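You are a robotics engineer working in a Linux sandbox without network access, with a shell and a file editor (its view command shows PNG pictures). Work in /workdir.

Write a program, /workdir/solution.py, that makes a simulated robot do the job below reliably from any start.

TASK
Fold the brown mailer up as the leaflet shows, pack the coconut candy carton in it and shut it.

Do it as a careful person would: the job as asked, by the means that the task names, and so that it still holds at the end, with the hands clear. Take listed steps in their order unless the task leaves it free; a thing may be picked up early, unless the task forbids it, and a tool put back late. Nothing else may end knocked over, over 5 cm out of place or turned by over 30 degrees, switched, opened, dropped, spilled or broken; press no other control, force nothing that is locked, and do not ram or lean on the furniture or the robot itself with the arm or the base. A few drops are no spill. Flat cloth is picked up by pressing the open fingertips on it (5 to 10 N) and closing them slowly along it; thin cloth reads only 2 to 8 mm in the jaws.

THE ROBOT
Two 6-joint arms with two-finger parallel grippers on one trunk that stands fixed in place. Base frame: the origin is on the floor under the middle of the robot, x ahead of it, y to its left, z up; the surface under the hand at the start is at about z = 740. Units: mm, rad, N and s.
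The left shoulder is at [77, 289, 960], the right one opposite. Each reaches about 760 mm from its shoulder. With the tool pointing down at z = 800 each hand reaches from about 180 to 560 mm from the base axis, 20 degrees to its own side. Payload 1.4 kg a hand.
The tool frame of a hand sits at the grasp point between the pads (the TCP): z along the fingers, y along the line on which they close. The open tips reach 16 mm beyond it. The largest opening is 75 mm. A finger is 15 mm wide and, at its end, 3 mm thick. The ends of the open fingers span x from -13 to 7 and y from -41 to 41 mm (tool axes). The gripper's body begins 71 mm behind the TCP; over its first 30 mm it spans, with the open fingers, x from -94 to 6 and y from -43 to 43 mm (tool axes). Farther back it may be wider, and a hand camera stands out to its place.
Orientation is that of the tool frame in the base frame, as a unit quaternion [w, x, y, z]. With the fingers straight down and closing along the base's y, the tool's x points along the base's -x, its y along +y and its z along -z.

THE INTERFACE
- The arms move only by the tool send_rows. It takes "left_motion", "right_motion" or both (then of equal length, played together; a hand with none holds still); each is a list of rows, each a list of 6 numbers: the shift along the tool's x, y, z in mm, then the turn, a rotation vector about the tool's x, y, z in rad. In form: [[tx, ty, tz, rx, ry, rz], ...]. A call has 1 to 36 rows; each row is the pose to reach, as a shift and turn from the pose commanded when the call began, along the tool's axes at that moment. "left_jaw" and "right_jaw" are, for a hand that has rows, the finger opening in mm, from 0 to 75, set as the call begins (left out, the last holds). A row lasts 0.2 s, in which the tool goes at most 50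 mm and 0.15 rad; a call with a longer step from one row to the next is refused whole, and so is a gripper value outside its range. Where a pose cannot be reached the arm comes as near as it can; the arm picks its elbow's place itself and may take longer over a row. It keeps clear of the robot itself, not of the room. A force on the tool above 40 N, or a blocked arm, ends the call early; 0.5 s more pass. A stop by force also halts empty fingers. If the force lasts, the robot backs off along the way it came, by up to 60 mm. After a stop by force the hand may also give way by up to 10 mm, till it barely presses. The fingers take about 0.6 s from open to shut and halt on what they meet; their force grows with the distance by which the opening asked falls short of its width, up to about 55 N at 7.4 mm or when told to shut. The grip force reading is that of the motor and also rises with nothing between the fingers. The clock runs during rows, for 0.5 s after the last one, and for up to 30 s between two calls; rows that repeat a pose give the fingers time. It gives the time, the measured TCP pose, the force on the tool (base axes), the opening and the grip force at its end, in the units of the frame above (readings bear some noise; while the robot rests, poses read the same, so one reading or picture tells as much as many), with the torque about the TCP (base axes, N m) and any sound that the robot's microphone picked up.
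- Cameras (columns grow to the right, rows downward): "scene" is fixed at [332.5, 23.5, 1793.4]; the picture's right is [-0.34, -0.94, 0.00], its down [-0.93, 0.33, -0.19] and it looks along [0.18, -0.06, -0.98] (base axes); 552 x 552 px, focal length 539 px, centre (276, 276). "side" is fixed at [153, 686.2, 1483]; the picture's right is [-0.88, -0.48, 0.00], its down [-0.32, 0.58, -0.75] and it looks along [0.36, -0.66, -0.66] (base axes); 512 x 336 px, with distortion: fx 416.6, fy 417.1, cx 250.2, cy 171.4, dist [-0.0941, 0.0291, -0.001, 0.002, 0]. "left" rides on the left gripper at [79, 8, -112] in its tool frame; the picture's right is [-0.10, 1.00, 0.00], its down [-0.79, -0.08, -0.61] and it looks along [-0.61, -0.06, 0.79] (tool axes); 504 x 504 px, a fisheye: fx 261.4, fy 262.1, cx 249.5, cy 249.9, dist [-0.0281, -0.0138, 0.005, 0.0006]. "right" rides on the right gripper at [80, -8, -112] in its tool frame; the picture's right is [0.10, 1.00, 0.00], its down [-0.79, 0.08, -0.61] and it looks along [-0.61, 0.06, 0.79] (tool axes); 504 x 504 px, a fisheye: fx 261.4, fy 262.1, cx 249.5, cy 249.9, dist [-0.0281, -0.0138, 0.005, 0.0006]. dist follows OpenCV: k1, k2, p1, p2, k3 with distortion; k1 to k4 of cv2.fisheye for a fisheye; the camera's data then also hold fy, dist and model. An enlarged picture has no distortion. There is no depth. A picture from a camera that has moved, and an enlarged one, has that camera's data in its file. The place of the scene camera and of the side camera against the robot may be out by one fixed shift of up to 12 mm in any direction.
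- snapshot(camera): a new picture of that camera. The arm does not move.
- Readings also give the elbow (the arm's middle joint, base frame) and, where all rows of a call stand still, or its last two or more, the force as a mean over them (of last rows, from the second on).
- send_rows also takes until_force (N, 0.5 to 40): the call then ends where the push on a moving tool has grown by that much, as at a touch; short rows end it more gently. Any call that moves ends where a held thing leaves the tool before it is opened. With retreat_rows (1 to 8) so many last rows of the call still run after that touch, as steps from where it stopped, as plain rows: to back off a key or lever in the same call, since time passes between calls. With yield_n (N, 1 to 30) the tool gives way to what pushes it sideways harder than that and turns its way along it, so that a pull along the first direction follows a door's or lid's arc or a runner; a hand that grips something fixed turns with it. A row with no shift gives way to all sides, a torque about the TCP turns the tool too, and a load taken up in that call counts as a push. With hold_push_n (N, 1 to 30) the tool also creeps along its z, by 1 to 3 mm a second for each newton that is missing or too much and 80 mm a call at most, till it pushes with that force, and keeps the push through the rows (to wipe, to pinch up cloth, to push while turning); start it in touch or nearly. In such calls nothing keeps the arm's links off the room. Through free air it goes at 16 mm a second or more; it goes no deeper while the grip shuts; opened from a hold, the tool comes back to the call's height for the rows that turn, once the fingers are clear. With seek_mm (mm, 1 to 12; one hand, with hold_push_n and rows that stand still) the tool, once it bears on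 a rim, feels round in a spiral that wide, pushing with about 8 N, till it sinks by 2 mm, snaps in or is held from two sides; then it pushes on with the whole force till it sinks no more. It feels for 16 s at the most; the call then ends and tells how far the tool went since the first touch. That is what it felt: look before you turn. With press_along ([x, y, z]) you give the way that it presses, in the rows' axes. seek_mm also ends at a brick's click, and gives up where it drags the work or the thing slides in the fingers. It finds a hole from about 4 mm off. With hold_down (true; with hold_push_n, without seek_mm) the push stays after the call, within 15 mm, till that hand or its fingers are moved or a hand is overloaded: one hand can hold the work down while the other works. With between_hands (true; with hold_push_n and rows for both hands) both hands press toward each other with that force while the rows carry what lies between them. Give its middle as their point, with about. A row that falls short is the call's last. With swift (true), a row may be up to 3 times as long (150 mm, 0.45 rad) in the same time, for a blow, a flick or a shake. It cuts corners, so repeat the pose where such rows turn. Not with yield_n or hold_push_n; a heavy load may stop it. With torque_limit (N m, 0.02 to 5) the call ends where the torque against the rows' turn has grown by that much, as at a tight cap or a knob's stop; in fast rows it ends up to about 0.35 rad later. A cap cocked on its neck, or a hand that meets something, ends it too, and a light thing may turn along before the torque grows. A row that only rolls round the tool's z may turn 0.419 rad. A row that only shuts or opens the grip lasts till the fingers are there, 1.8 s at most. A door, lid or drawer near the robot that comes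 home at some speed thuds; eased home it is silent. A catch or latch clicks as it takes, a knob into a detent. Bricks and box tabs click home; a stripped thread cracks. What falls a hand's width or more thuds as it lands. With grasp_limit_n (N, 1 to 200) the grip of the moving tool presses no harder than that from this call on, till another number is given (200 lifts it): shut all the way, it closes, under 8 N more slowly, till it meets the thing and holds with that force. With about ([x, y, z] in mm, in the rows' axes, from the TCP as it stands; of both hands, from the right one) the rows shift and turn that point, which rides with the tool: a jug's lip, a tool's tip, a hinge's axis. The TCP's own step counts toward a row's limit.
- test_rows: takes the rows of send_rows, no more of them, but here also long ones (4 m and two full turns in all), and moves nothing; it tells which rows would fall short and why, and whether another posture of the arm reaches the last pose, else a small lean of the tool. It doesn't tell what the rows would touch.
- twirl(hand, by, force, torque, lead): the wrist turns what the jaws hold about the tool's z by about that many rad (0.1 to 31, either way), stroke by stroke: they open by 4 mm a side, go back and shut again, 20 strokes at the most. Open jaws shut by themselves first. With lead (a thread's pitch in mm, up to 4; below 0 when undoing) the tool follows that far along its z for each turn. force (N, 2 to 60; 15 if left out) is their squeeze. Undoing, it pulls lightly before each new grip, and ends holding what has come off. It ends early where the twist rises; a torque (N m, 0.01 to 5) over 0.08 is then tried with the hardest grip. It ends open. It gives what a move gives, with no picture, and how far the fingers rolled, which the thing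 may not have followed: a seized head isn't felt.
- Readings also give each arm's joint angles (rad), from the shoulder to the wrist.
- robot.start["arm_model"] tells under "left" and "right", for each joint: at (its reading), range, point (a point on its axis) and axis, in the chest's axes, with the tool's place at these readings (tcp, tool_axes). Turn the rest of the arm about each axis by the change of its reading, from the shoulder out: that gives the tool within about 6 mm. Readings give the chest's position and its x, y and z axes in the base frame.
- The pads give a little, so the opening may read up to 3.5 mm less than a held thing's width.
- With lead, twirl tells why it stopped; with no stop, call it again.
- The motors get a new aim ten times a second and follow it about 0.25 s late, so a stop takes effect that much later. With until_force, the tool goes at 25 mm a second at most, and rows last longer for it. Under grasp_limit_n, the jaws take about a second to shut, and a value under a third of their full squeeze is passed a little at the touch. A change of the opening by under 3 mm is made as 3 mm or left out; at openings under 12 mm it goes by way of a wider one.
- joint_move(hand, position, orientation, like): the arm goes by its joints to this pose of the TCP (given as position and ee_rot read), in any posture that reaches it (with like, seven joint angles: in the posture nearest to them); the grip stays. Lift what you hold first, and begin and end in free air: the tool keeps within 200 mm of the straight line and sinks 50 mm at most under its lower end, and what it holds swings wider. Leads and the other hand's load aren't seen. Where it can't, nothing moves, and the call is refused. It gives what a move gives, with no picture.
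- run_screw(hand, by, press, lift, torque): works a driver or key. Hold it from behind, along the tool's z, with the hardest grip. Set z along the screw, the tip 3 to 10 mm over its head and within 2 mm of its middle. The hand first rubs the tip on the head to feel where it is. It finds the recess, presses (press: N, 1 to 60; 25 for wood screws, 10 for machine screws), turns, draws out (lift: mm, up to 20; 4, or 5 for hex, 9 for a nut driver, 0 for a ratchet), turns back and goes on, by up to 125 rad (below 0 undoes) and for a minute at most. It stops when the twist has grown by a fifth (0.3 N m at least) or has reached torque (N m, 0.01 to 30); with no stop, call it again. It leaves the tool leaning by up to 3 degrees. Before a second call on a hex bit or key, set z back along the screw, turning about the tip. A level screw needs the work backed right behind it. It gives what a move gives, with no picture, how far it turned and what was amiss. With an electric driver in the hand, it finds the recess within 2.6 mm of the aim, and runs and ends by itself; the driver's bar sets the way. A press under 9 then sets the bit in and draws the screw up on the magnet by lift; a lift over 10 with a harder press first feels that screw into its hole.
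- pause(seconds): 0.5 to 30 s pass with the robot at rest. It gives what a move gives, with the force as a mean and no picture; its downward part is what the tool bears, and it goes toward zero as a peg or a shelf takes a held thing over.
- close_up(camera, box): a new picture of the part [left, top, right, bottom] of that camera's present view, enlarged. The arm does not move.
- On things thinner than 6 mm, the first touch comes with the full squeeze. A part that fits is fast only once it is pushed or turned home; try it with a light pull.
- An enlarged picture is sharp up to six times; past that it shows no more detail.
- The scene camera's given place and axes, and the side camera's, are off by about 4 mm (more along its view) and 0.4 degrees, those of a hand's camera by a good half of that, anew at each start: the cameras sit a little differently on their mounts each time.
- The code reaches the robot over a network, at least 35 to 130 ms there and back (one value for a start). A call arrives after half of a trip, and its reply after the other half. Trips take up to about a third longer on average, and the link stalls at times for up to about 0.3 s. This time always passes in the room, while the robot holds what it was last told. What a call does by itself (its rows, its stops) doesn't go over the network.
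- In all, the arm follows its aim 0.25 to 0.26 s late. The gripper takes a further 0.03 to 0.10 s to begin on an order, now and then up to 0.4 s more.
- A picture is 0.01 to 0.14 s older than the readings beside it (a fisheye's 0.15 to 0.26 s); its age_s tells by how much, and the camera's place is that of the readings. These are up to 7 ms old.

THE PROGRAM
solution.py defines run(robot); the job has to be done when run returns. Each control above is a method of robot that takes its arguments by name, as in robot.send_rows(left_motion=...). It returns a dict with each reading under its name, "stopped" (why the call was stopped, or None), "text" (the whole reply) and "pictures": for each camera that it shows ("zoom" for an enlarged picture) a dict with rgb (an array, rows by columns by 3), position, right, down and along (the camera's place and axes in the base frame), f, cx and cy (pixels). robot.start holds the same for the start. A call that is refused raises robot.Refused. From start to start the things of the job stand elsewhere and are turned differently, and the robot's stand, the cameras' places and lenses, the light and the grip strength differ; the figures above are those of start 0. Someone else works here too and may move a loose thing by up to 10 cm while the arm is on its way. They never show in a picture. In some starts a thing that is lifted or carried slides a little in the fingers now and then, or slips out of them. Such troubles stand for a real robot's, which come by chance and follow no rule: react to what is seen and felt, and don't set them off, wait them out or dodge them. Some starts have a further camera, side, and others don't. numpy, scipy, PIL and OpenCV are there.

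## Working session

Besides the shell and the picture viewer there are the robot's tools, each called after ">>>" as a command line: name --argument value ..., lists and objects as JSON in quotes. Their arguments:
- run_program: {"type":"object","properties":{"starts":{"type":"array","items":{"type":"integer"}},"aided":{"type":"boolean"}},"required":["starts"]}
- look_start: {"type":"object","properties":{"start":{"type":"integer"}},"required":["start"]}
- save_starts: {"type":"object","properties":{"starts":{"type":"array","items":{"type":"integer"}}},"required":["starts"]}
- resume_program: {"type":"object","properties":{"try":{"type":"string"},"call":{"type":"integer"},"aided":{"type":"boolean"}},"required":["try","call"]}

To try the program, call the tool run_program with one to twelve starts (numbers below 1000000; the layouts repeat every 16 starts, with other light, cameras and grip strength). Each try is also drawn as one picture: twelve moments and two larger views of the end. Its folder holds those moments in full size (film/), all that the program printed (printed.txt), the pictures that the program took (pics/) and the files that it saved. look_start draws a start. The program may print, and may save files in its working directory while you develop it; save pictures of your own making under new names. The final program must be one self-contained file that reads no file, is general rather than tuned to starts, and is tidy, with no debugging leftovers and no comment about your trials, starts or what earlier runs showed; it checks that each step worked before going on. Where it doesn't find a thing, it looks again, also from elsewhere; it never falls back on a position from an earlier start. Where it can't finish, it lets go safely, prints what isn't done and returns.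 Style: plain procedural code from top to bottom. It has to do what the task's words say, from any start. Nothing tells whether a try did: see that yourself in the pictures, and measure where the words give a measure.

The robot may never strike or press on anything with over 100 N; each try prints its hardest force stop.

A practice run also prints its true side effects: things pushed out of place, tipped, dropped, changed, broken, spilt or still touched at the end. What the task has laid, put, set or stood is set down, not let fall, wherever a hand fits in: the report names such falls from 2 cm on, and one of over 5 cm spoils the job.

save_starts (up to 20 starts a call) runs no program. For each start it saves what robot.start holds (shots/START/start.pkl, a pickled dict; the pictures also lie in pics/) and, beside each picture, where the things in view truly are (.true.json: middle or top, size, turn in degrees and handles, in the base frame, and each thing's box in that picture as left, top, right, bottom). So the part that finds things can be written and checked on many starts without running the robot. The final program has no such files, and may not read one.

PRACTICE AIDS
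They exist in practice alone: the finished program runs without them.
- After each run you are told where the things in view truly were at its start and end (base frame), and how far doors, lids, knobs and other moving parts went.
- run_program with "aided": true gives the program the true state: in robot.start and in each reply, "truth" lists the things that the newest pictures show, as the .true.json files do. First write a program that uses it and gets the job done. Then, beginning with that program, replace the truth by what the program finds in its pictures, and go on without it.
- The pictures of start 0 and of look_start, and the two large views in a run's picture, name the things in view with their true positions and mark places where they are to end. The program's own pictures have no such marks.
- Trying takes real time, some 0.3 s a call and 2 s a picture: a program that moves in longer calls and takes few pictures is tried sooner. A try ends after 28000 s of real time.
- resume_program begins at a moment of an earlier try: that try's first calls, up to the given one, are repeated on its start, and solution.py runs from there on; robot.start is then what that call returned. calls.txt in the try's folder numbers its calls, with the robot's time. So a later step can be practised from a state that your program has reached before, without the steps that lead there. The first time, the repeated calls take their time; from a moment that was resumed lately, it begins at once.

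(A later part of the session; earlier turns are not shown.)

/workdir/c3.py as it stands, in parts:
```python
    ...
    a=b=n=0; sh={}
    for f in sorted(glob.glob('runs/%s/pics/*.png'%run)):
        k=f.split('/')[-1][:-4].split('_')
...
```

>>> run_program --starts '[368,371,372,373,374,377,378,379,381,382]'

```text
start 368: the program ran to its end; ended at 986 s after 659 calls; force stops 0; side effects: none; picture: runs/078_start368/film.png
truly, at the start (base frame, mm): brown mailer middle [446.0, 54.0, 741.0], turned -34.0 degrees; coconut candy carton middle [342.0, -154.0, 756.0], turned 0.0 degrees; brown mailer inside top [448.0, 58.0, 743.0], turned -34.0 degrees; brown mailer left wall top middle [317.0, 141.0, 741.0], turned to 0.0 degrees (shut 90.0, open 0.0); brown mailer left inner wall middle [291.0, 158.0, 741.0], turned to 0.0 degrees (shut 90.0, open 0.0); brown mailer left outer wall middle [344.0, 123.0, 741.0], turned to -0.0 degrees (shut 90.0, open 0.0); brown mailer left front ear middle [301.0, 47.0, 741.0], turned to -0.0 degrees (shut 90.0, open 0.0); brown mailer left back ear middle [398.0, 191.0, 741.0], turned to 0.0 degrees (shut 90.0, open 0.0); brown mailer front wall middle [397.0, -18.0, 741.0], turned to 0.0 degrees (shut 90.0, open 0.0); brown mailer right front ear middle [494.0, -82.0, 741.0], turned to -0.0 degrees (shut 90.0, open 0.0); brown mailer back wall middle [495.0, 128.0, 741.0], turned to -0.0 degrees (shut 90.0, open 0.0); brown mailer left lid wing middle [458.0, 258.0, 741.0], turned to 0.0 degrees (shut 90.0, open 0.0); brown mailer lid middle [543.0, 199.0, 741.0], turned to -0.0 degrees (shut 90.0, open 0.0); brown mailer right outer wall middle [548.0, -14.0, 741.0], turned to -0.0 degrees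 (shut 90.0, open 0.0); brown mailer right wall top middle [574.0, -32.0, 741.0], turned to 0.0 degrees (shut 90.0, open 0.0); brown mailer right inner wall middle [601.0, -50.0, 741.0], turned to 0.0 degrees (shut 90.0, open 0.0)
truly, at the end (base frame, mm): brown mailer middle [440.0, -40.0, 741.0], turned -90.0 degrees; coconut candy carton middle [436.0, -43.0, 759.0], turned 89.0 degrees; brown mailer inside top [444.0, -40.0, 743.0], turned -90.0 degrees; cross pin middle [561.0, -382.0, 754.0], turned -90.0 degrees; cross pin middle [561.0, -418.0, 754.0], turned -90.0 degrees; cross pin middle [561.0, -346.0, 754.0], turned -90.0 degrees; cross pin middle [561.0, -454.0, 754.0], turned -90.0 degrees; brown mailer right wall top middle [439.0, -130.0, 799.0], turned to 93.8 degrees (shut 90.0, open 0.0); brown mailer right front ear middle [406.0, -130.0, 769.0], turned to 89.5 degrees (shut 90.0, open 0.0); pin rest middle [560.0, -400.0, 749.0], turned -90.0 degrees; brown mailer right outer wall middle [439.0, -133.0, 771.0], turned to 89.5 degrees (shut 90.0, open 0.0); brown mailer right inner wall middle [439.0, -126.0, 771.0], turned to 85.5 degrees (shut 90.0, open 0.0); brown mailer right lid wing middle [440.0, -118.0, 776.0], turned to 99.0 degrees (shut 90.0, open 0.0); brown mailer right back ear middle [472.0, -130.0, 769.0], turned to 89.5 degrees (shut 90.0, open 0.0); brown mailer front wall middle [380.0, -40.0, 770.0], turned to 89.4 degrees (shut 90.0, open 0.0); brown mailer tuck flap middle [383.0, -40.0, 769.0], turned to 88.0 degrees (shut 90.0, open 0.0)
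truly, parts that move: brown mailer left wall top turns from 90 (shut) to 0 (open) degrees: 0 at the start, 0 to 98.6 on the way, 88.2 at the end; brown mailer left inner wall turns from 90 (shut) to 0 (open) degrees: 0 at the start, 0 to 100.9 on the way, 91.1 at the end; brown mailer left outer wall turns from 90 (shut) to 0 (open) degrees: -0 at the start, -0 to 90.5 on the way, 89.5 at the end; brown mailer left front ear turns from 90 (shut) to 0 (open) degrees: -0 at the start, -28.1 to 157.3 on the way, 89.5 at the end; brown mailer left back ear turns from 90 (shut) to 0 (open) degrees: 0 at the start, -19.9 to 150.3 on the way, 89.5 at the end; brown mailer front wall turns from 90 (shut) to 0 (open) degrees: 0 at the start, 0 to 147 on the way, 89.4 at the end; brown mailer right front ear turns from 90 (shut) to 0 (open) degrees: -0 at the start, -28.1 to 161.1 on the way, 89.5 at the end; brown mailer back wall turns from 90 (shut) to 0 (open) degrees: -0 at the start, -0.3 to 143.5 on the way, 90.8 at the end
done: the mailer is folded, packed and shut

start 371: the program ran to its end; ended at 1106 s after 697 calls; force stops 0; side effects: none; picture: runs/078_start371/film.png
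truly, at the start (base frame, mm): brown mailer middle [446.0, 87.0, 741.0], turned -94.0 degrees; coconut candy carton middle [486.0, -180.0, 756.0], turned -126.0 degrees; brown mailer inside top [450.0, 87.0, 743.0], turned -94.0 degrees; brown mailer left front ear middle [367.0, 208.0, 741.0], turned to -0.0 degrees (shut 90.0, open 0.0); brown mailer front wall middle [358.0, 93.0, 741.0], turned to 0.0 degrees (shut 90.0, open 0.0); brown mailer left outer wall middle [454.0, 209.0, 741.0], turned to -0.0 degrees (shut 90.0, open 0.0); brown mailer left wall top middle [456.0, 241.0, 741.0], turned to 0.0 degrees (shut 90.0, open 0.0); brown mailer right front ear middle [352.0, -23.0, 741.0], turned to -0.0 degrees (shut 90.0, open 0.0); brown mailer left inner wall middle [458.0, 273.0, 741.0], turned to 0.0 degrees (shut 90.0, open 0.0); cross pin middle [611.0, -454.0, 754.0], turned -90.0 degrees; cross pin middle [611.0, -418.0, 754.0], turned -90.0 degrees; brown mailer right outer wall middle [438.0, -35.0, 741.0], turned to -0.0 degrees (shut 90.0, open 0.0); brown mailer left back ear middle [540.0, 197.0, 741.0], turned to 0.0 degrees (shut 90.0, open 0.0); cross pin middle [611.0, -382.0, 754.0], turned -90.0 degrees; brown mailer back wall middle [534.0, 81.0, 741.0], turned to -0.0 degrees (shut 90.0, open 0.0); pin rest middle [610.0, -400.0, 749.0], turned -90.0 degrees
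truly, at the end (base frame, mm): brown mailer middle [433.0, -26.0, 741.0], turned -87.0 degrees; coconut candy carton middle [431.0, -32.0, 759.0], turned -88.0 degrees; brown mailer inside top [437.0, -26.0, 743.0], turned -87.0 degrees; brown mailer right wall top middle [438.0, -116.0, 799.0], turned to 94.6 degrees (shut 90.0, open 0.0); brown mailer right front ear middle [405.0, -118.0, 769.0], turned to 89.5 degrees (shut 90.0, open 0.0); brown mailer right outer wall middle [438.0, -119.0, 771.0], turned to 89.6 degrees (shut 90.0, open 0.0); brown mailer right inner wall middle [438.0, -112.0, 770.0], turned to 84.6 degrees (shut 90.0, open 0.0); brown mailer right lid wing middle [438.0, -104.0, 776.0], turned to 99.2 degrees (shut 90.0, open 0.0); cross pin middle [611.0, -382.0, 754.0], turned -90.0 degrees; cross pin middle [611.0, -418.0, 754.0], turned -90.0 degrees; cross pin middle [611.0, -346.0, 754.0], turned -90.0 degrees; cross pin middle [611.0, -454.0, 754.0], turned -90.0 degrees; brown mailer right back ear middle [470.0, -114.0, 769.0], turned to 89.5 degrees (shut 90.0, open 0.0); pin rest middle [610.0, -400.0, 749.0], turned -90.0 degrees; brown mailer left wall top middle [429.0, 64.0, 799.0], turned to 93.3 degrees (shut 90.0, open 0.0); brown mailer left front ear middle [396.0, 62.0, 769.0], turned to 89.5 degrees (shut 90.0, open 0.0)
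truly, parts that move: brown mailer left front ear turns from 90 (shut) to 0 (open) degrees: -0 at the start, -24.4 to 157.9 on the way, 89.5 at the end; brown mailer front wall turns from 90 (shut) to 0 (open) degrees: 0 at the start, 0 to 145.2 on the way, 89.4 at the end; brown mailer left outer wall turns from 90 (shut) to 0 (open) degrees: -0 at the start, -0.6 to 90.5 on the way, 89.5 at the end; brown mailer left wall top turns from 90 (shut) to 0 (open) degrees: 0 at the start, 0 to 98.4 on the way, 93.3 at the end; brown mailer right front ear turns from 90 (shut) to 0 (open) degrees: -0 at the start, -24.4 to 159.2 on the way, 89.5 at the end; brown mailer left inner wall turns from 90 (shut) to 0 (open) degrees: 0 at the start, 0 to 100.2 on the way, 85.9 at the end; brown mailer right outer wall turns from 90 (shut) to 0 (open) degrees: -0 at the start, -0 to 90.5 on the way, 89.6 at the end; brown mailer left back ear turns from 90 (shut) to 0 (open) degrees: 0 at the start, -23.1 to 151.5 on the way, 89.5 at the end
done: the mailer is folded, packed and shut

start 372: the program ran to its end; ended at 1042 s after 680 calls; force stops 0; side effects: none; picture: runs/078_start372/film.png
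truly, at the start (base frame, mm): brown mailer middle [486.0, 28.0, 741.0], turned 13.0 degrees; coconut candy carton middle [567.0, -205.0, 756.0], turned -117.0 degrees; brown mailer inside top [485.0, 32.0, 743.0], turned 13.0 degrees; brown mailer left back ear middle [353.0, 85.0, 741.0], turned to 0.0 degrees (shut 90.0, open 0.0); brown mailer left lid wing middle [344.0, 175.0, 741.0], turned to 0.0 degrees (shut 90.0, open 0.0); brown mailer left wall top middle [335.0, -8.0, 741.0], turned to 0.0 degrees (shut 90.0, open 0.0); brown mailer left outer wall middle [367.0, -1.0, 741.0], turned to -0.0 degrees (shut 90.0, open 0.0); brown mailer left inner wall middle [304.0, -16.0, 741.0], turned to 0.0 degrees (shut 90.0, open 0.0); brown mailer back wall middle [465.0, 114.0, 741.0], turned to -0.0 degrees (shut 90.0, open 0.0); brown mailer lid middle [445.0, 198.0, 741.0], turned to -0.0 degrees (shut 90.0, open 0.0); brown mailer left front ear middle [393.0, -83.0, 741.0], turned to -0.0 degrees (shut 90.0, open 0.0); brown mailer tuck flap middle [426.0, 278.0, 741.0], turned to -0.0 degrees (shut 90.0, open 0.0); brown mailer front wall middle [506.0, -57.0, 741.0], turned to 0.0 degrees (shut 90.0, open 0.0); cross pin middle [561.0, -404.0, 754.0], turned -90.0 degrees; brown mailer right lid wing middle [545.0, 223.0, 741.0], turned to 0.0 degrees (shut 90.0, open 0.0); brown mailer right back ear middle [579.0, 139.0, 741.0], turned to 0.0 degrees (shut 90.0, open 0.0)
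truly, at the end (base frame, mm): brown mailer middle [440.0, -38.0, 741.0], turned -90.0 degrees; coconut candy carton middle [438.0, -39.0, 759.0], turned -90.0 degrees; brown mailer inside top [444.0, -38.0, 743.0], turned -90.0 degrees; cross pin middle [561.0, -404.0, 754.0], turned -90.0 degrees; cross pin middle [561.0, -368.0, 754.0], turned -90.0 degrees; cross pin middle [561.0, -332.0, 754.0], turned -90.0 degrees; brown mailer right wall top middle [441.0, -128.0, 799.0], turned to 92.0 degrees (shut 90.0, open 0.0); brown mailer right front ear middle [407.0, -128.0, 770.0], turned to 89.5 degrees (shut 90.0, open 0.0); cross pin middle [561.0, -296.0, 754.0], turned -90.0 degrees; pin rest middle [560.0, -350.0, 749.0], turned -90.0 degrees; brown mailer right outer wall middle [441.0, -131.0, 771.0], turned to 89.5 degrees (shut 90.0, open 0.0); brown mailer right inner wall middle [441.0, -124.0, 771.0], turned to 87.3 degrees (shut 90.0, open 0.0); brown mailer right lid wing middle [441.0, -116.0, 776.0], turned to 99.1 degrees (shut 90.0, open 0.0); brown mailer right back ear middle [473.0, -128.0, 769.0], turned to 89.5 degrees (shut 90.0, open 0.0); brown mailer left wall top middle [440.0, 53.0, 799.0], turned to 91.2 degrees (shut 90.0, open 0.0); brown mailer left front ear middle [406.0, 52.0, 770.0], turned to 89.5 degrees (shut 90.0, open 0.0)
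truly, parts that move: brown mailer left back ear turns from 90 (shut) to 0 (open) degrees: 0 at the start, -17.8 to 149.5 on the way, 89.5 at the end; brown mailer left lid wing turns from 90 (shut) to 0 (open) degrees: 0 at the start, -0.2 to 172 on the way, 99.3 at the end; brown mailer left wall top turns from 90 (shut) to 0 (open) degrees: 0 at the start, 0 to 98.8 on the way, 91.2 at the end; brown mailer left outer wall turns from 90 (shut) to 0 (open) degrees: -0 at the start, -0 to 90.5 on the way, 89.5 at the end; brown mailer left inner wall turns from 90 (shut) to 0 (open) degrees: 0 at the start, 0 to 99.1 on the way, 88.1 at the end; brown mailer back wall turns from 90 (shut) to 0 (open) degrees: -0 at the start, -0.3 to 142.7 on the way, 90.8 at the end; brown mailer lid turns from 90 (shut) to 0 (open) degrees: -0 at the start, -36.9 to 91.5 on the way, 91.5 at the end; brown mailer left front ear turns from 90 (shut) to 0 (open) degrees: -0 at the start, -25 to 157.4 on the way, 89.5 at the end
done: the mailer is folded, packed and shut

start 373: the program ran to its end; ended at 1088 s after 691 calls; force stops 0; side effects: none; picture: runs/078_start373/film.png
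truly, at the start (base frame, mm): brown mailer middle [438.0, 118.0, 741.0], turned -105.0 degrees; coconut candy carton middle [505.0, -218.0, 756.0], turned -159.0 degrees; brown mailer inside top [442.0, 117.0, 743.0], turned -105.0 degrees; brown mailer front wall middle [353.0, 140.0, 741.0], turned to 0.0 degrees (shut 90.0, open 0.0); brown mailer left front ear middle [384.0, 252.0, 741.0], turned to -0.0 degrees (shut 90.0, open 0.0); brown mailer left outer wall middle [469.0, 237.0, 741.0], turned to -0.0 degrees (shut 90.0, open 0.0); brown mailer right front ear middle [325.0, 28.0, 741.0], turned to -0.0 degrees (shut 90.0, open 0.0); brown mailer left wall top middle [477.0, 268.0, 741.0], turned to 0.0 degrees (shut 90.0, open 0.0); brown mailer right outer wall middle [407.0, 0.0, 741.0], turned to -0.0 degrees (shut 90.0, open 0.0); brown mailer back wall middle [524.0, 96.0, 741.0], turned to -0.0 degrees (shut 90.0, open 0.0); brown mailer left inner wall middle [485.0, 299.0, 741.0], turned to 0.0 degrees (shut 90.0, open 0.0); brown mailer left back ear middle [551.0, 209.0, 741.0], turned to 0.0 degrees (shut 90.0, open 0.0); brown mailer right wall top middle [399.0, -32.0, 741.0], turned to 0.0 degrees (shut 90.0, open 0.0); brown mailer right back ear middle [493.0, -16.0, 741.0], turned to 0.0 degrees (shut 90.0, open 0.0); brown mailer right inner wall middle [391.0, -62.0, 741.0], turned to 0.0 degrees (shut 90.0, open 0.0); cross pin middle [611.0, -454.0, 754.0], turned -90.0 degrees
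truly, at the end (base frame, mm): brown mailer middle [436.0, -29.0, 741.0], turned -89.0 degrees; coconut candy carton middle [432.0, -29.0, 759.0], turned -89.0 degrees; brown mailer inside top [440.0, -29.0, 743.0], turned -89.0 degrees; brown mailer right wall top middle [438.0, -119.0, 799.0], turned to 93.4 degrees (shut 90.0, open 0.0); brown mailer right front ear middle [405.0, -120.0, 769.0], turned to 89.5 degrees (shut 90.0, open 0.0); brown mailer right outer wall middle [438.0, -123.0, 771.0], turned to 89.5 degrees (shut 90.0, open 0.0); brown mailer right inner wall middle [438.0, -116.0, 771.0], turned to 85.9 degrees (shut 90.0, open 0.0); brown mailer right lid wing middle [439.0, -108.0, 776.0], turned to 99.1 degrees (shut 90.0, open 0.0); cross pin middle [611.0, -382.0, 754.0], turned -90.0 degrees; cross pin middle [611.0, -418.0, 754.0], turned -90.0 degrees; cross pin middle [611.0, -346.0, 754.0], turned -90.0 degrees; cross pin middle [611.0, -454.0, 754.0], turned -90.0 degrees; brown mailer right back ear middle [471.0, -119.0, 769.0], turned to 89.5 degrees (shut 90.0, open 0.0); pin rest middle [610.0, -400.0, 749.0], turned -90.0 degrees; brown mailer left wall top middle [435.0, 61.0, 799.0], turned to 93.4 degrees (shut 90.0, open 0.0); brown mailer left front ear middle [401.0, 60.0, 769.0], turned to 89.5 degrees (shut 90.0, open 0.0)
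truly, parts that move: brown mailer front wall turns from 90 (shut) to 0 (open) degrees: 0 at the start, 0 to 148 on the way, 89.4 at the end; brown mailer left front ear turns from 90 (shut) to 0 (open) degrees: -0 at the start, -32.4 to 158.3 on the way, 89.5 at the end; brown mailer left outer wall turns from 90 (shut) to 0 (open) degrees: -0 at the start, -0.6 to 90.4 on the way, 89.5 at the end; brown mailer right front ear turns from 90 (shut) to 0 (open) degrees: -0 at the start, -32.4 to 160.5 on the way, 89.5 at the end; brown mailer left wall top turns from 90 (shut) to 0 (open) degrees: 0 at the start, 0 to 98.8 on the way, 93.4 at the end; brown mailer right outer wall turns from 90 (shut) to 0 (open) degrees: -0 at the start, -0 to 90.6 on the way, 89.5 at the end; brown mailer back wall turns from 90 (shut) to 0 (open) degrees: -0 at the start, -0.4 to 143.7 on the way, 90.8 at the end; brown mailer left inner wall turns from 90 (shut) to 0 (open) degrees: 0 at the start, 0 to 100.5 on the way, 85.8 at the end
done: the mailer is folded, packed and shut

start 374: the program ran to its end; ended at 965 s after 662 calls; force stops 0; side effects: none; picture: runs/078_start374/film.png
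truly, at the start (base frame, mm): brown mailer middle [319.0, 108.0, 741.0], turned -55.0 degrees; coconut candy carton middle [356.0, -225.0, 756.0], turned -119.0 degrees; brown mailer inside top [323.0, 110.0, 743.0], turned -55.0 degrees; brown mailer right front ear middle [314.0, -37.0, 741.0], turned to -0.0 degrees (shut 90.0, open 0.0); brown mailer right inner wall middle [425.0, -46.0, 741.0], turned to 0.0 degrees (shut 90.0, open 0.0); brown mailer right wall top middle [407.0, -19.0, 741.0], turned to 0.0 degrees (shut 90.0, open 0.0); brown mailer right outer wall middle [389.0, 7.0, 741.0], turned to -0.0 degrees (shut 90.0, open 0.0); brown mailer front wall middle [247.0, 58.0, 741.0], turned to 0.0 degrees (shut 90.0, open 0.0); brown mailer left front ear middle [182.0, 154.0, 741.0], turned to -0.0 degrees (shut 90.0, open 0.0); brown mailer left outer wall middle [250.0, 209.0, 741.0], turned to -0.0 degrees (shut 90.0, open 0.0); cross pin middle [511.0, -346.0, 754.0], turned -90.0 degrees; brown mailer left wall top middle [231.0, 235.0, 741.0], turned to 0.0 degrees (shut 90.0, open 0.0); brown mailer back wall middle [392.0, 158.0, 741.0], turned to -0.0 degrees (shut 90.0, open 0.0); brown mailer left inner wall middle [213.0, 262.0, 741.0], turned to 0.0 degrees (shut 90.0, open 0.0); brown mailer right back ear middle [457.0, 62.0, 741.0], turned to 0.0 degrees (shut 90.0, open 0.0); brown mailer left back ear middle [325.0, 253.0, 741.0], turned to 0.0 degrees (shut 90.0, open 0.0)
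truly, at the end (base frame, mm): brown mailer middle [434.0, -31.0, 741.0], turned -89.0 degrees; coconut candy carton middle [433.0, -35.0, 759.0], turned -90.0 degrees; brown mailer inside top [438.0, -31.0, 743.0], turned -89.0 degrees; cross pin middle [511.0, -382.0, 754.0], turned -90.0 degrees; cross pin middle [511.0, -418.0, 754.0], turned -90.0 degrees; cross pin middle [511.0, -346.0, 754.0], turned -90.0 degrees; cross pin middle [511.0, -454.0, 754.0], turned -90.0 degrees; pin rest middle [510.0, -400.0, 749.0], turned -90.0 degrees; brown mailer right wall top middle [435.0, -121.0, 799.0], turned to 93.5 degrees (shut 90.0, open 0.0); brown mailer right front ear middle [402.0, -122.0, 769.0], turned to 89.5 degrees (shut 90.0, open 0.0); brown mailer right outer wall middle [435.0, -125.0, 771.0], turned to 89.5 degrees (shut 90.0, open 0.0); brown mailer right inner wall middle [435.0, -118.0, 771.0], turned to 85.8 degrees (shut 90.0, open 0.0); brown mailer right lid wing middle [436.0, -110.0, 776.0], turned to 98.9 degrees (shut 90.0, open 0.0); press spindle middle [615.0, -445.0, 788.0], turned 0.0 degrees; brown mailer right back ear middle [468.0, -121.0, 769.0], turned to 89.5 degrees (shut 90.0, open 0.0); wooden plunger middle [620.0, -355.0, 775.0], turned 0.0 degrees
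truly, parts that move: brown mailer right front ear turns from 90 (shut) to 0 (open) degrees: -0 at the start, -23.5 to 163.1 on the way, 89.5 at the end; brown mailer right inner wall turns from 90 (shut) to 0 (open) degrees: 0 at the start, 0 to 98.9 on the way, 85.8 at the end; brown mailer right wall top turns from 90 (shut) to 0 (open) degrees: 0 at the start, -0.1 to 98.6 on the way, 93.5 at the end; brown mailer right outer wall turns from 90 (shut) to 0 (open) degrees: -0 at the start, -0 to 90.5 on the way, 89.5 at the end; brown mailer front wall turns from 90 (shut) to 0 (open) degrees: 0 at the start, 0 to 144.9 on the way, 89.4 at the end; brown mailer left front ear turns from 90 (shut) to 0 (open) degrees: -0 at the start, -23.5 to 155.9 on the way, 89.5 at the end; brown mailer left outer wall turns from 90 (shut) to 0 (open) degrees: -0 at the start, -0 to 90.5 on the way, 89.5 at the end; brown mailer left wall top turns from 90 (shut) to 0 (open) degrees: 0 at the start, 0 to 99 on the way, 93.6 at the end
done: the mailer is folded, packed and shut

start 377: the program ran to its end; ended at 1054 s after 697 calls; force stops 0; side effects: none; picture: runs/078_start377/film.png
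truly, at the start (base frame, mm): brown mailer middle [439.0, 176.0, 741.0], turned -51.0 degrees; coconut candy carton middle [478.0, -54.0, 756.0], turned 17.0 degrees; brown mailer inside top [442.0, 178.0, 743.0], turned -51.0 degrees; brown mailer left front ear middle [298.0, 211.0, 741.0], turned to -0.0 degrees (shut 90.0, open 0.0); brown mailer left outer wall middle [361.0, 271.0, 741.0], turned to -0.0 degrees (shut 90.0, open 0.0); brown mailer left wall top middle [341.0, 296.0, 741.0], turned to 0.0 degrees (shut 90.0, open 0.0); brown mailer front wall middle [371.0, 120.0, 741.0], turned to 0.0 degrees (shut 90.0, open 0.0); brown mailer left inner wall middle [321.0, 320.0, 741.0], turned to 0.0 degrees (shut 90.0, open 0.0); cross pin middle [561.0, -354.0, 754.0], turned -90.0 degrees; brown mailer left back ear middle [433.0, 320.0, 741.0], turned to 0.0 degrees (shut 90.0, open 0.0); cross pin middle [561.0, -318.0, 754.0], turned -90.0 degrees; brown mailer back wall middle [507.0, 231.0, 741.0], turned to -0.0 degrees (shut 90.0, open 0.0); cross pin middle [561.0, -282.0, 754.0], turned -90.0 degrees; pin rest middle [560.0, -300.0, 749.0], turned -90.0 degrees; brown mailer right front ear middle [445.0, 31.0, 741.0], turned to -0.0 degrees (shut 90.0, open 0.0); cross pin middle [561.0, -246.0, 754.0], turned -90.0 degrees
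truly, at the end (base frame, mm): brown mailer middle [446.0, -31.0, 741.0], turned -89.0 degrees; coconut candy carton middle [446.0, -33.0, 759.0], turned 92.0 degrees; brown mailer inside top [450.0, -31.0, 743.0], turned -89.0 degrees; cross pin middle [561.0, -354.0, 754.0], turned -90.0 degrees; cross pin middle [561.0, -318.0, 754.0], turned -90.0 degrees; cross pin middle [561.0, -282.0, 754.0], turned -90.0 degrees; brown mailer right wall top middle [447.0, -121.0, 799.0], turned to 93.8 degrees (shut 90.0, open 0.0); brown mailer right front ear middle [414.0, -122.0, 769.0], turned to 89.5 degrees (shut 90.0, open 0.0); brown mailer right outer wall middle [447.0, -125.0, 771.0], turned to 89.5 degrees (shut 90.0, open 0.0); cross pin middle [561.0, -246.0, 754.0], turned -90.0 degrees; pin rest middle [560.0, -300.0, 749.0], turned -90.0 degrees; brown mailer right inner wall middle [447.0, -118.0, 771.0], turned to 85.5 degrees (shut 90.0, open 0.0); brown mailer right lid wing middle [447.0, -110.0, 776.0], turned to 98.9 degrees (shut 90.0, open 0.0); brown mailer right back ear middle [480.0, -121.0, 769.0], turned to 89.5 degrees (shut 90.0, open 0.0); brown mailer left wall top middle [444.0, 59.0, 799.0], turned to 93.9 degrees (shut 90.0, open 0.0); brown mailer left front ear middle [411.0, 58.0, 769.0], turned to 89.5 degrees (shut 90.0, open 0.0)
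truly, parts that move: brown mailer left front ear turns from 90 (shut) to 0 (open) degrees: -0 at the start, -26.6 to 157.9 on the way, 89.5 at the end; brown mailer left outer wall turns from 90 (shut) to 0 (open) degrees: -0 at the start, -0 to 90.5 on the way, 89.5 at the end; brown mailer left wall top turns from 90 (shut) to 0 (open) degrees: 0 at the start, 0 to 98.4 on the way, 93.9 at the end; brown mailer front wall turns from 90 (shut) to 0 (open) degrees: 0 at the start, 0 to 145.9 on the way, 89.4 at the end; brown mailer left inner wall turns from 90 (shut) to 0 (open) degrees: 0 at the start, 0 to 98.2 on the way, 85.4 at the end; brown mailer left back ear turns from 90 (shut) to 0 (open) degrees: 0 at the start, -20.9 to 148.6 on the way, 89.5 at the end; brown mailer back wall turns from 90 (shut) to 0 (open) degrees: -0 at the start, -0.3 to 143.8 on the way, 91.1 at the end; brown mailer right front ear turns from 90 (shut) to 0 (open) degrees: -0 at the start, -26.6 to 165.8 on the way, 89.5 at the end
done: the mailer is folded, packed and shut

start 378: the program ran to its end; ended at 1040 s after 693 calls; force stops 0; side effects: none; picture: runs/078_start378/film.png
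truly, at the start (base frame, mm): brown mailer middle [442.0, 178.0, 741.0], turned -78.0 degrees; coconut candy carton middle [654.0, -92.0, 756.0], turned 102.0 degrees; brown mailer inside top [446.0, 179.0, 743.0], turned -78.0 degrees; brown mailer front wall middle [356.0, 160.0, 741.0], turned to 0.0 degrees (shut 90.0, open 0.0); brown mailer left front ear middle [334.0, 274.0, 741.0], turned to -0.0 degrees (shut 90.0, open 0.0); brown mailer left outer wall middle [418.0, 298.0, 741.0], turned to -0.0 degrees (shut 90.0, open 0.0); brown mailer left wall top middle [411.0, 329.0, 741.0], turned to 0.0 degrees (shut 90.0, open 0.0); brown mailer left inner wall middle [405.0, 361.0, 741.0], turned to 0.0 degrees (shut 90.0, open 0.0); brown mailer right front ear middle [381.0, 47.0, 741.0], turned to -0.0 degrees (shut 90.0, open 0.0); brown mailer back wall middle [529.0, 196.0, 741.0], turned to -0.0 degrees (shut 90.0, open 0.0); brown mailer left back ear middle [504.0, 309.0, 741.0], turned to 0.0 degrees (shut 90.0, open 0.0); brown mailer right outer wall middle [467.0, 58.0, 741.0], turned to -0.0 degrees (shut 90.0, open 0.0); cross pin middle [561.0, -304.0, 754.0], turned -90.0 degrees; brown mailer right wall top middle [474.0, 26.0, 741.0], turned to 0.0 degrees (shut 90.0, open 0.0); brown mailer right back ear middle [551.0, 82.0, 741.0], turned to 0.0 degrees (shut 90.0, open 0.0); cross pin middle [561.0, -268.0, 754.0], turned -90.0 degrees
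truly, at the end (base frame, mm): brown mailer middle [444.0, -39.0, 741.0], turned -90.0 degrees; coconut candy carton middle [445.0, -41.0, 759.0], turned 88.0 degrees; brown mailer inside top [448.0, -39.0, 743.0], turned -90.0 degrees; cross pin middle [561.0, -304.0, 754.0], turned -90.0 degrees; brown mailer right wall top middle [444.0, -129.0, 799.0], turned to 93.8 degrees (shut 90.0, open 0.0); brown mailer right front ear middle [411.0, -129.0, 769.0], turned to 89.5 degrees (shut 90.0, open 0.0); cross pin middle [561.0, -268.0, 754.0], turned -90.0 degrees; brown mailer right outer wall middle [444.0, -133.0, 771.0], turned to 89.5 degrees (shut 90.0, open 0.0); brown mailer right inner wall middle [444.0, -125.0, 771.0], turned to 85.5 degrees (shut 90.0, open 0.0); brown mailer right lid wing middle [444.0, -118.0, 776.0], turned to 98.8 degrees (shut 90.0, open 0.0); cross pin middle [561.0, -232.0, 754.0], turned -90.0 degrees; brown mailer right back ear middle [476.0, -129.0, 769.0], turned to 89.5 degrees (shut 90.0, open 0.0); pin rest middle [560.0, -250.0, 749.0], turned -90.0 degrees; cross pin middle [561.0, -196.0, 754.0], turned -90.0 degrees; brown mailer left wall top middle [443.0, 51.0, 799.0], turned to 94.0 degrees (shut 90.0, open 0.0); brown mailer left front ear middle [410.0, 51.0, 769.0], turned to 89.5 degrees (shut 90.0, open 0.0)
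truly, parts that move: brown mailer front wall turns from 90 (shut) to 0 (open) degrees: 0 at the start, 0 to 147.1 on the way, 89.3 at the end; brown mailer left front ear turns from 90 (shut) to 0 (open) degrees: -0 at the start, -28.4 to 156.9 on the way, 89.5 at the end; brown mailer left outer wall turns from 90 (shut) to 0 (open) degrees: -0 at the start, -0 to 90.5 on the way, 89.5 at the end; brown mailer left wall top turns from 90 (shut) to 0 (open) degrees: 0 at the start, 0 to 99.3 on the way, 94 at the end; brown mailer left inner wall turns from 90 (shut) to 0 (open) degrees: 0 at the start, 0 to 99.1 on the way, 85.3 at the end; brown mailer right front ear turns from 90 (shut) to 0 (open) degrees: -0 at the start, -28.4 to 161.7 on the way, 89.5 at the end; brown mailer back wall turns from 90 (shut) to 0 (open) degrees: -0 at the start, -0.3 to 143.7 on the way, 91.3 at the end; brown mailer left back ear turns from 90 (shut) to 0 (open) degrees: 0 at the start, -20.4 to 150.6 on the way, 89.5 at the end
done: the mailer is folded, packed and shut

start 379: the program ran to its end; ended at 990 s after 673 calls; force stops 0; side effects: none; picture: runs/078_start379/film.png
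truly, at the start (base frame, mm): brown mailer middle [443.0, 19.0, 741.0], turned -85.0 degrees; coconut candy carton middle [644.0, -161.0, 756.0], turned 1.0 degrees; brown mailer inside top [447.0, 19.0, 743.0], turned -85.0 degrees; brown mailer left front ear middle [346.0, 126.0, 741.0], turned to -0.0 degrees (shut 90.0, open 0.0); brown mailer front wall middle [355.0, 11.0, 741.0], turned to -0.0 degrees (shut 90.0, open 0.0); brown mailer left outer wall middle [432.0, 141.0, 741.0], turned to -0.0 degrees (shut 90.0, open 0.0); brown mailer left wall top middle [429.0, 173.0, 741.0], turned to 0.0 degrees (shut 90.0, open 0.0); brown mailer left inner wall middle [426.0, 204.0, 741.0], turned to 0.0 degrees (shut 90.0, open 0.0); brown mailer left back ear middle [519.0, 142.0, 741.0], turned to 0.0 degrees (shut 90.0, open 0.0); brown mailer right front ear middle [367.0, -105.0, 741.0], turned to -0.0 degrees (shut 90.0, open 0.0); brown mailer back wall middle [530.0, 26.0, 741.0], turned to -0.0 degrees (shut 90.0, open 0.0); brown mailer right outer wall middle [454.0, -103.0, 741.0], turned to -0.0 degrees (shut 90.0, open 0.0); brown mailer right wall top middle [456.0, -136.0, 741.0], turned to 0.0 degrees (shut 90.0, open 0.0); brown mailer right back ear middle [539.0, -89.0, 741.0], turned to 0.0 degrees (shut 90.0, open 0.0); brown mailer left lid wing middle [608.0, 137.0, 741.0], turned to 0.0 degrees (shut 90.0, open 0.0); brown mailer right inner wall middle [459.0, -167.0, 741.0], turned to 0.0 degrees (shut 90.0, open 0.0)
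truly, at the end (base frame, mm): brown mailer middle [442.0, -38.0, 741.0], turned -89.0 degrees; coconut candy carton middle [443.0, -41.0, 759.0], turned 89.0 degrees; brown mailer inside top [446.0, -38.0, 743.0], turned -89.0 degrees; brown mailer right wall top middle [443.0, -128.0, 799.0], turned to 91.5 degrees (shut 90.0, open 0.0); brown mailer right front ear middle [410.0, -128.0, 770.0], turned to 89.5 degrees (shut 90.0, open 0.0); brown mailer right outer wall middle [444.0, -131.0, 771.0], turned to 89.5 degrees (shut 90.0, open 0.0); brown mailer right inner wall middle [443.0, -124.0, 771.0], turned to 87.8 degrees (shut 90.0, open 0.0); brown mailer right lid wing middle [444.0, -116.0, 776.0], turned to 98.9 degrees (shut 90.0, open 0.0); brown mailer right back ear middle [476.0, -127.0, 769.0], turned to 89.5 degrees (shut 90.0, open 0.0); brown mailer left wall top middle [440.0, 53.0, 799.0], turned to 91.8 degrees (shut 90.0, open 0.0); brown mailer left front ear middle [407.0, 52.0, 770.0], turned to 89.5 degrees (shut 90.0, open 0.0); brown mailer left outer wall middle [440.0, 56.0, 771.0], turned to 89.5 degrees (shut 90.0, open 0.0); brown mailer front wall middle [382.0, -39.0, 770.0], turned to 89.3 degrees (shut 90.0, open 0.0); brown mailer tuck flap middle [385.0, -39.0, 769.0], turned to 88.0 degrees (shut 90.0, open 0.0); cross pin middle [661.0, -396.0, 754.0], turned -90.0 degrees; cross pin middle [661.0, -432.0, 754.0], turned -90.0 degrees
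truly, parts that move: brown mailer left front ear turns from 90 (shut) to 0 (open) degrees: -0 at the start, -20.2 to 156.8 on the way, 89.5 at the end; brown mailer front wall turns from 90 (shut) to 0 (open) degrees: -0 at the start, -0 to 143.7 on the way, 89.3 at the end; brown mailer left outer wall turns from 90 (shut) to 0 (open) degrees: -0 at the start, -0.8 to 90.5 on the way, 89.5 at the end; brown mailer left wall top turns from 90 (shut) to 0 (open) degrees: 0 at the start, 0 to 98.6 on the way, 91.8 at the end; brown mailer left inner wall turns from 90 (shut) to 0 (open) degrees: 0 at the start, 0 to 104 on the way, 87.5 at the end; brown mailer left back ear turns from 90 (shut) to 0 (open) degrees: 0 at the start, -17.6 to 148.6 on the way, 89.5 at the end; brown mailer right front ear turns from 90 (shut) to 0 (open) degrees: -0 at the start, -20.2 to 160.7 on the way, 89.5 at the end; brown mailer back wall turns from 90 (shut) to 0 (open) degrees: -0 at the start, -0.3 to 142.6 on the way, 90.8 at the end
done: the mailer is folded, packed and shut

start 381: the program ran to its end; ended at 1180 s after 786 calls; force stops 2, the hardest at 74 N; side effects: none; picture: runs/078_start381/film.png
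truly, at the start (base frame, mm): brown mailer middle [409.0, -20.0, 741.0], turned -125.0 degrees; coconut candy carton middle [400.0, -361.0, 756.0], turned -125.0 degrees; brown mailer inside top [412.0, -23.0, 743.0], turned -125.0 degrees; brown mailer right inner wall middle [301.0, -173.0, 741.0], turned to 0.0 degrees (shut 90.0, open 0.0); brown mailer right wall top middle [319.0, -147.0, 741.0], turned to 0.0 degrees (shut 90.0, open 0.0); brown mailer right outer wall middle [338.0, -120.0, 741.0], turned to -0.0 degrees (shut 90.0, open 0.0); brown mailer right back ear middle [412.0, -165.0, 741.0], turned to 0.0 degrees (shut 90.0, open 0.0); brown mailer right front ear middle [271.0, -65.0, 741.0], turned to -0.0 degrees (shut 90.0, open 0.0); brown mailer right lid wing middle [492.0, -206.0, 741.0], turned to 0.0 degrees (shut 90.0, open 0.0); brown mailer left front ear middle [405.0, 125.0, 741.0], turned to -0.0 degrees (shut 90.0, open 0.0); cross pin middle [561.0, -396.0, 754.0], turned -90.0 degrees; brown mailer back wall middle [481.0, -71.0, 741.0], turned to -0.0 degrees (shut 90.0, open 0.0); brown mailer left inner wall middle [516.0, 132.0, 741.0], turned to 0.0 degrees (shut 90.0, open 0.0); cross pin middle [561.0, -432.0, 754.0], turned -90.0 degrees; brown mailer lid middle [551.0, -121.0, 741.0], turned to -0.0 degrees (shut 90.0, open 0.0); brown mailer left wall top middle [498.0, 106.0, 741.0], turned to 0.0 degrees (shut 90.0, open 0.0)
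truly, at the end (base frame, mm): brown mailer middle [441.0, -40.0, 741.0], turned -91.0 degrees; coconut candy carton middle [438.0, -46.0, 759.0], turned -92.0 degrees; brown mailer inside top [445.0, -40.0, 743.0], turned -91.0 degrees; cross pin middle [561.0, -396.0, 754.0], turned -90.0 degrees; cross pin middle [561.0, -432.0, 754.0], turned -90.0 degrees; cross pin middle [561.0, -468.0, 754.0], turned -90.0 degrees; brown mailer right wall top middle [440.0, -131.0, 800.0], turned to 86.4 degrees (shut 90.0, open 0.0); cross pin middle [561.0, -504.0, 754.0], turned -90.0 degrees; brown mailer right front ear middle [407.0, -130.0, 769.0], turned to 89.5 degrees (shut 90.0, open 0.0); pin rest middle [560.0, -450.0, 749.0], turned -90.0 degrees; brown mailer right outer wall middle [440.0, -134.0, 771.0], turned to 89.5 degrees (shut 90.0, open 0.0); brown mailer right inner wall middle [440.0, -127.0, 771.0], turned to 92.9 degrees (shut 90.0, open 0.0); brown mailer right lid wing middle [441.0, -120.0, 776.0], turned to 96.5 degrees (shut 90.0, open 0.0); brown mailer right back ear middle [472.0, -131.0, 769.0], turned to 89.5 degrees (shut 90.0, open 0.0); brown mailer left wall top middle [443.0, 50.0, 799.0], turned to 92.4 degrees (shut 90.0, open 0.0); brown mailer left front ear middle [410.0, 50.0, 769.0], turned to 89.5 degrees (shut 90.0, open 0.0)
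truly, parts that move: brown mailer right inner wall turns from 90 (shut) to 0 (open) degrees: 0 at the start, 0 to 98.2 on the way, 92.9 at the end; brown mailer right wall top turns from 90 (shut) to 0 (open) degrees: 0 at the start, -0.1 to 98.8 on the way, 86.4 at the end; brown mailer right outer wall turns from 90 (shut) to 0 (open) degrees: -0 at the start, -0 to 90.6 on the way, 89.5 at the end; brown mailer right back ear turns from 90 (shut) to 0 (open) degrees: 0 at the start, -20.9 to 151.8 on the way, 89.5 at the end; brown mailer right front ear turns from 90 (shut) to 0 (open) degrees: -0 at the start, -19 to 161 on the way, 89.5 at the end; brown mailer right lid wing turns from 90 (shut) to 0 (open) degrees: 0 at the start, 0 to 172 on the way, 96.5 at the end; brown mailer left front ear turns from 90 (shut) to 0 (open) degrees: -0 at the start, -19 to 156.2 on the way, 89.5 at the end; brown mailer back wall turns from 90 (shut) to 0 (open) degrees: -0 at the start, -0.3 to 143.9 on the way, 90.8 at the end
setback: the carton slipped out of the fingers
setback: a move ended early: stopped in row 19 (right hand): the force on the tool passed its limit at 40 N (the readings are from after the stop); the commanded pose is now the measured one
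setback: a move ended early: stopped in row 3 (left hand): the force on the tool passed its limit at 74 N (the readings are from after the stop); the commanded pose is now the measured one
done: the mailer is folded, packed and shut

start 382: the program ran to its end; ended at 1112 s after 711 calls; force stops 0; side effects: none; picture: runs/078_start382/film.png
truly, at the start (base frame, mm): brown mailer middle [420.0, 320.0, 741.0], turned -98.0 degrees; coconut candy carton middle [710.0, 30.0, 756.0], turned -115.0 degrees; brown mailer inside top [424.0, 320.0, 743.0], turned -98.0 degrees; brown mailer front wall middle [334.0, 332.0, 741.0], turned to 0.0 degrees (shut 90.0, open 0.0); brown mailer right front ear middle [319.0, 217.0, 741.0], turned to -0.0 degrees (shut 90.0, open 0.0); brown mailer right outer wall middle [404.0, 199.0, 741.0], turned to -0.0 degrees (shut 90.0, open 0.0); brown mailer right wall top middle [400.0, 167.0, 741.0], turned to 0.0 degrees (shut 90.0, open 0.0); brown mailer left front ear middle [350.0, 447.0, 741.0], turned to -0.0 degrees (shut 90.0, open 0.0); brown mailer right inner wall middle [396.0, 135.0, 741.0], turned to 0.0 degrees (shut 90.0, open 0.0); brown mailer left outer wall middle [437.0, 442.0, 741.0], turned to -0.0 degrees (shut 90.0, open 0.0); brown mailer back wall middle [508.0, 308.0, 741.0], turned to -0.0 degrees (shut 90.0, open 0.0); brown mailer right back ear middle [491.0, 194.0, 741.0], turned to 0.0 degrees (shut 90.0, open 0.0); cross pin middle [611.0, -304.0, 754.0], turned -90.0 degrees; cross pin middle [611.0, -268.0, 754.0], turned -90.0 degrees; brown mailer left wall top middle [441.0, 474.0, 741.0], turned to 0.0 degrees (shut 90.0, open 0.0); cross pin middle [611.0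, -232.0, 754.0], turned -90.0 degrees
truly, at the end (base frame, mm): brown mailer middle [436.0, -36.0, 741.0], turned -85.0 degrees; coconut candy carton middle [436.0, -40.0, 759.0], turned -86.0 degrees; brown mailer right front ear middle [412.0, -129.0, 769.0], turned to 89.5 degrees (shut 90.0, open 0.0); brown mailer right wall top middle [445.0, -126.0, 799.0], turned to 94.3 degrees (shut 90.0, open 0.0); brown mailer right outer wall middle [445.0, -130.0, 771.0], turned to 89.5 degrees (shut 90.0, open 0.0); brown mailer right inner wall middle [444.0, -122.0, 770.0], turned to 85.0 degrees (shut 90.0, open 0.0); brown mailer right lid wing middle [444.0, -116.0, 776.0], turned to 95.3 degrees (shut 90.0, open 0.0); brown mailer right back ear middle [477.0, -123.0, 769.0], turned to 89.5 degrees (shut 90.0, open 0.0); cross pin middle [611.0, -304.0, 754.0], turned -90.0 degrees; cross pin middle [611.0, -268.0, 754.0], turned -90.0 degrees; brown mailer front wall middle [377.0, -42.0, 770.0], turned to 89.4 degrees (shut 90.0, open 0.0); brown mailer tuck flap middle [380.0, -42.0, 769.0], turned to 88.0 degrees (shut 90.0, open 0.0); cross pin middle [611.0, -232.0, 754.0], turned -90.0 degrees; brown mailer left wall top middle [428.0, 53.0, 799.0], turned to 93.3 degrees (shut 90.0, open 0.0); brown mailer left front ear middle [395.0, 50.0, 769.0], turned to 89.5 degrees (shut 90.0, open 0.0); brown mailer left outer wall middle [427.0, 57.0, 771.0], turned to 89.5 degrees (shut 90.0, open 0.0)
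truly, parts that move: brown mailer front wall turns from 90 (shut) to 0 (open) degrees: 0 at the start, 0 to 146.9 on the way, 89.4 at the end; brown mailer right front ear turns from 90 (shut) to 0 (open) degrees: -0 at the start, -27.9 to 158.1 on the way, 89.5 at the end; brown mailer right outer wall turns from 90 (shut) to 0 (open) degrees: -0 at the start, -0 to 90.5 on the way, 89.5 at the end; brown mailer right wall top turns from 90 (shut) to 0 (open) degrees: 0 at the start, 0 to 99.1 on the way, 94.3 at the end; brown mailer left front ear turns from 90 (shut) to 0 (open) degrees: -0 at the start, -27.9 to 156.1 on the way, 89.5 at the end; brown mailer right inner wall turns from 90 (shut) to 0 (open) degrees: 0 at the start, 0 to 98.9 on the way, 85 at the end; brown mailer left outer wall turns from 90 (shut) to 0 (open) degrees: -0 at the start, -0.2 to 90.5 on the way, 89.5 at the end; brown mailer back wall turns from 90 (shut) to 0 (open) degrees: -0 at the start, -0.3 to 143.9 on the way, 91.1 at the end
done: the mailer is folded, packed and shut
```

```bash
cd /workdir; cmp solution.py final_078.py && echo same; python - <<'E'
import glob,cv2,numpy as np
from PIL import Image
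ims=[]
for d in sorted(glob.glob('runs/078_start*')):
    fs=sorted(glob.glob(d+'/pics/*.png'),key=lambda f:int(f.split('/')[-1].split('_')[0]))
    z=[f for f in fs if 'zoom' in f][-1]; h=[f for f in fs if 'right' in f][-1]
    a=np.array(Image.open(z).convert('RGB')); H,W=a.shape[:2]; a=cv2.resize(a[H//4:7*H//8,W//6:W//6+5*H//8],(300,300))
    b=cv2.resize(np.array(Image.open(h).convert('RGB'))[0:330,90:420],(300,300))
    cv2.putText(a,d[-3:],(4,18),0,.6,(255,255,0),2); ims.append(np.vstack([a,b]))
Image.fromarray(np.vstack([np.hstack(ims[:5]),np.hstack(ims[5:])])).save('v/a.png')
E
grep -n "stop\|force" runs/078_start381/calls.txt | head; grep -n "jo" runs/078_start381/calls.txt | awk '{printf "%s(%s) ",$1,$2}' | sed 's/[0-9]*://g'; ls runs/078_start381
```

```text
same
1(1.1) 2(2.2) 70(114.3) 72(116.7) 73(117.4) 74(118.2) 129(239.3) 131(244.2) 132(245.0) 133(245.8) 732(1102.9) 734(1107.2) 735(1108.0) 736(1108.8) 777(1167.6) 782(1173.6) calls.txt
film
film.png
pics
printed.txt
solution.py
```

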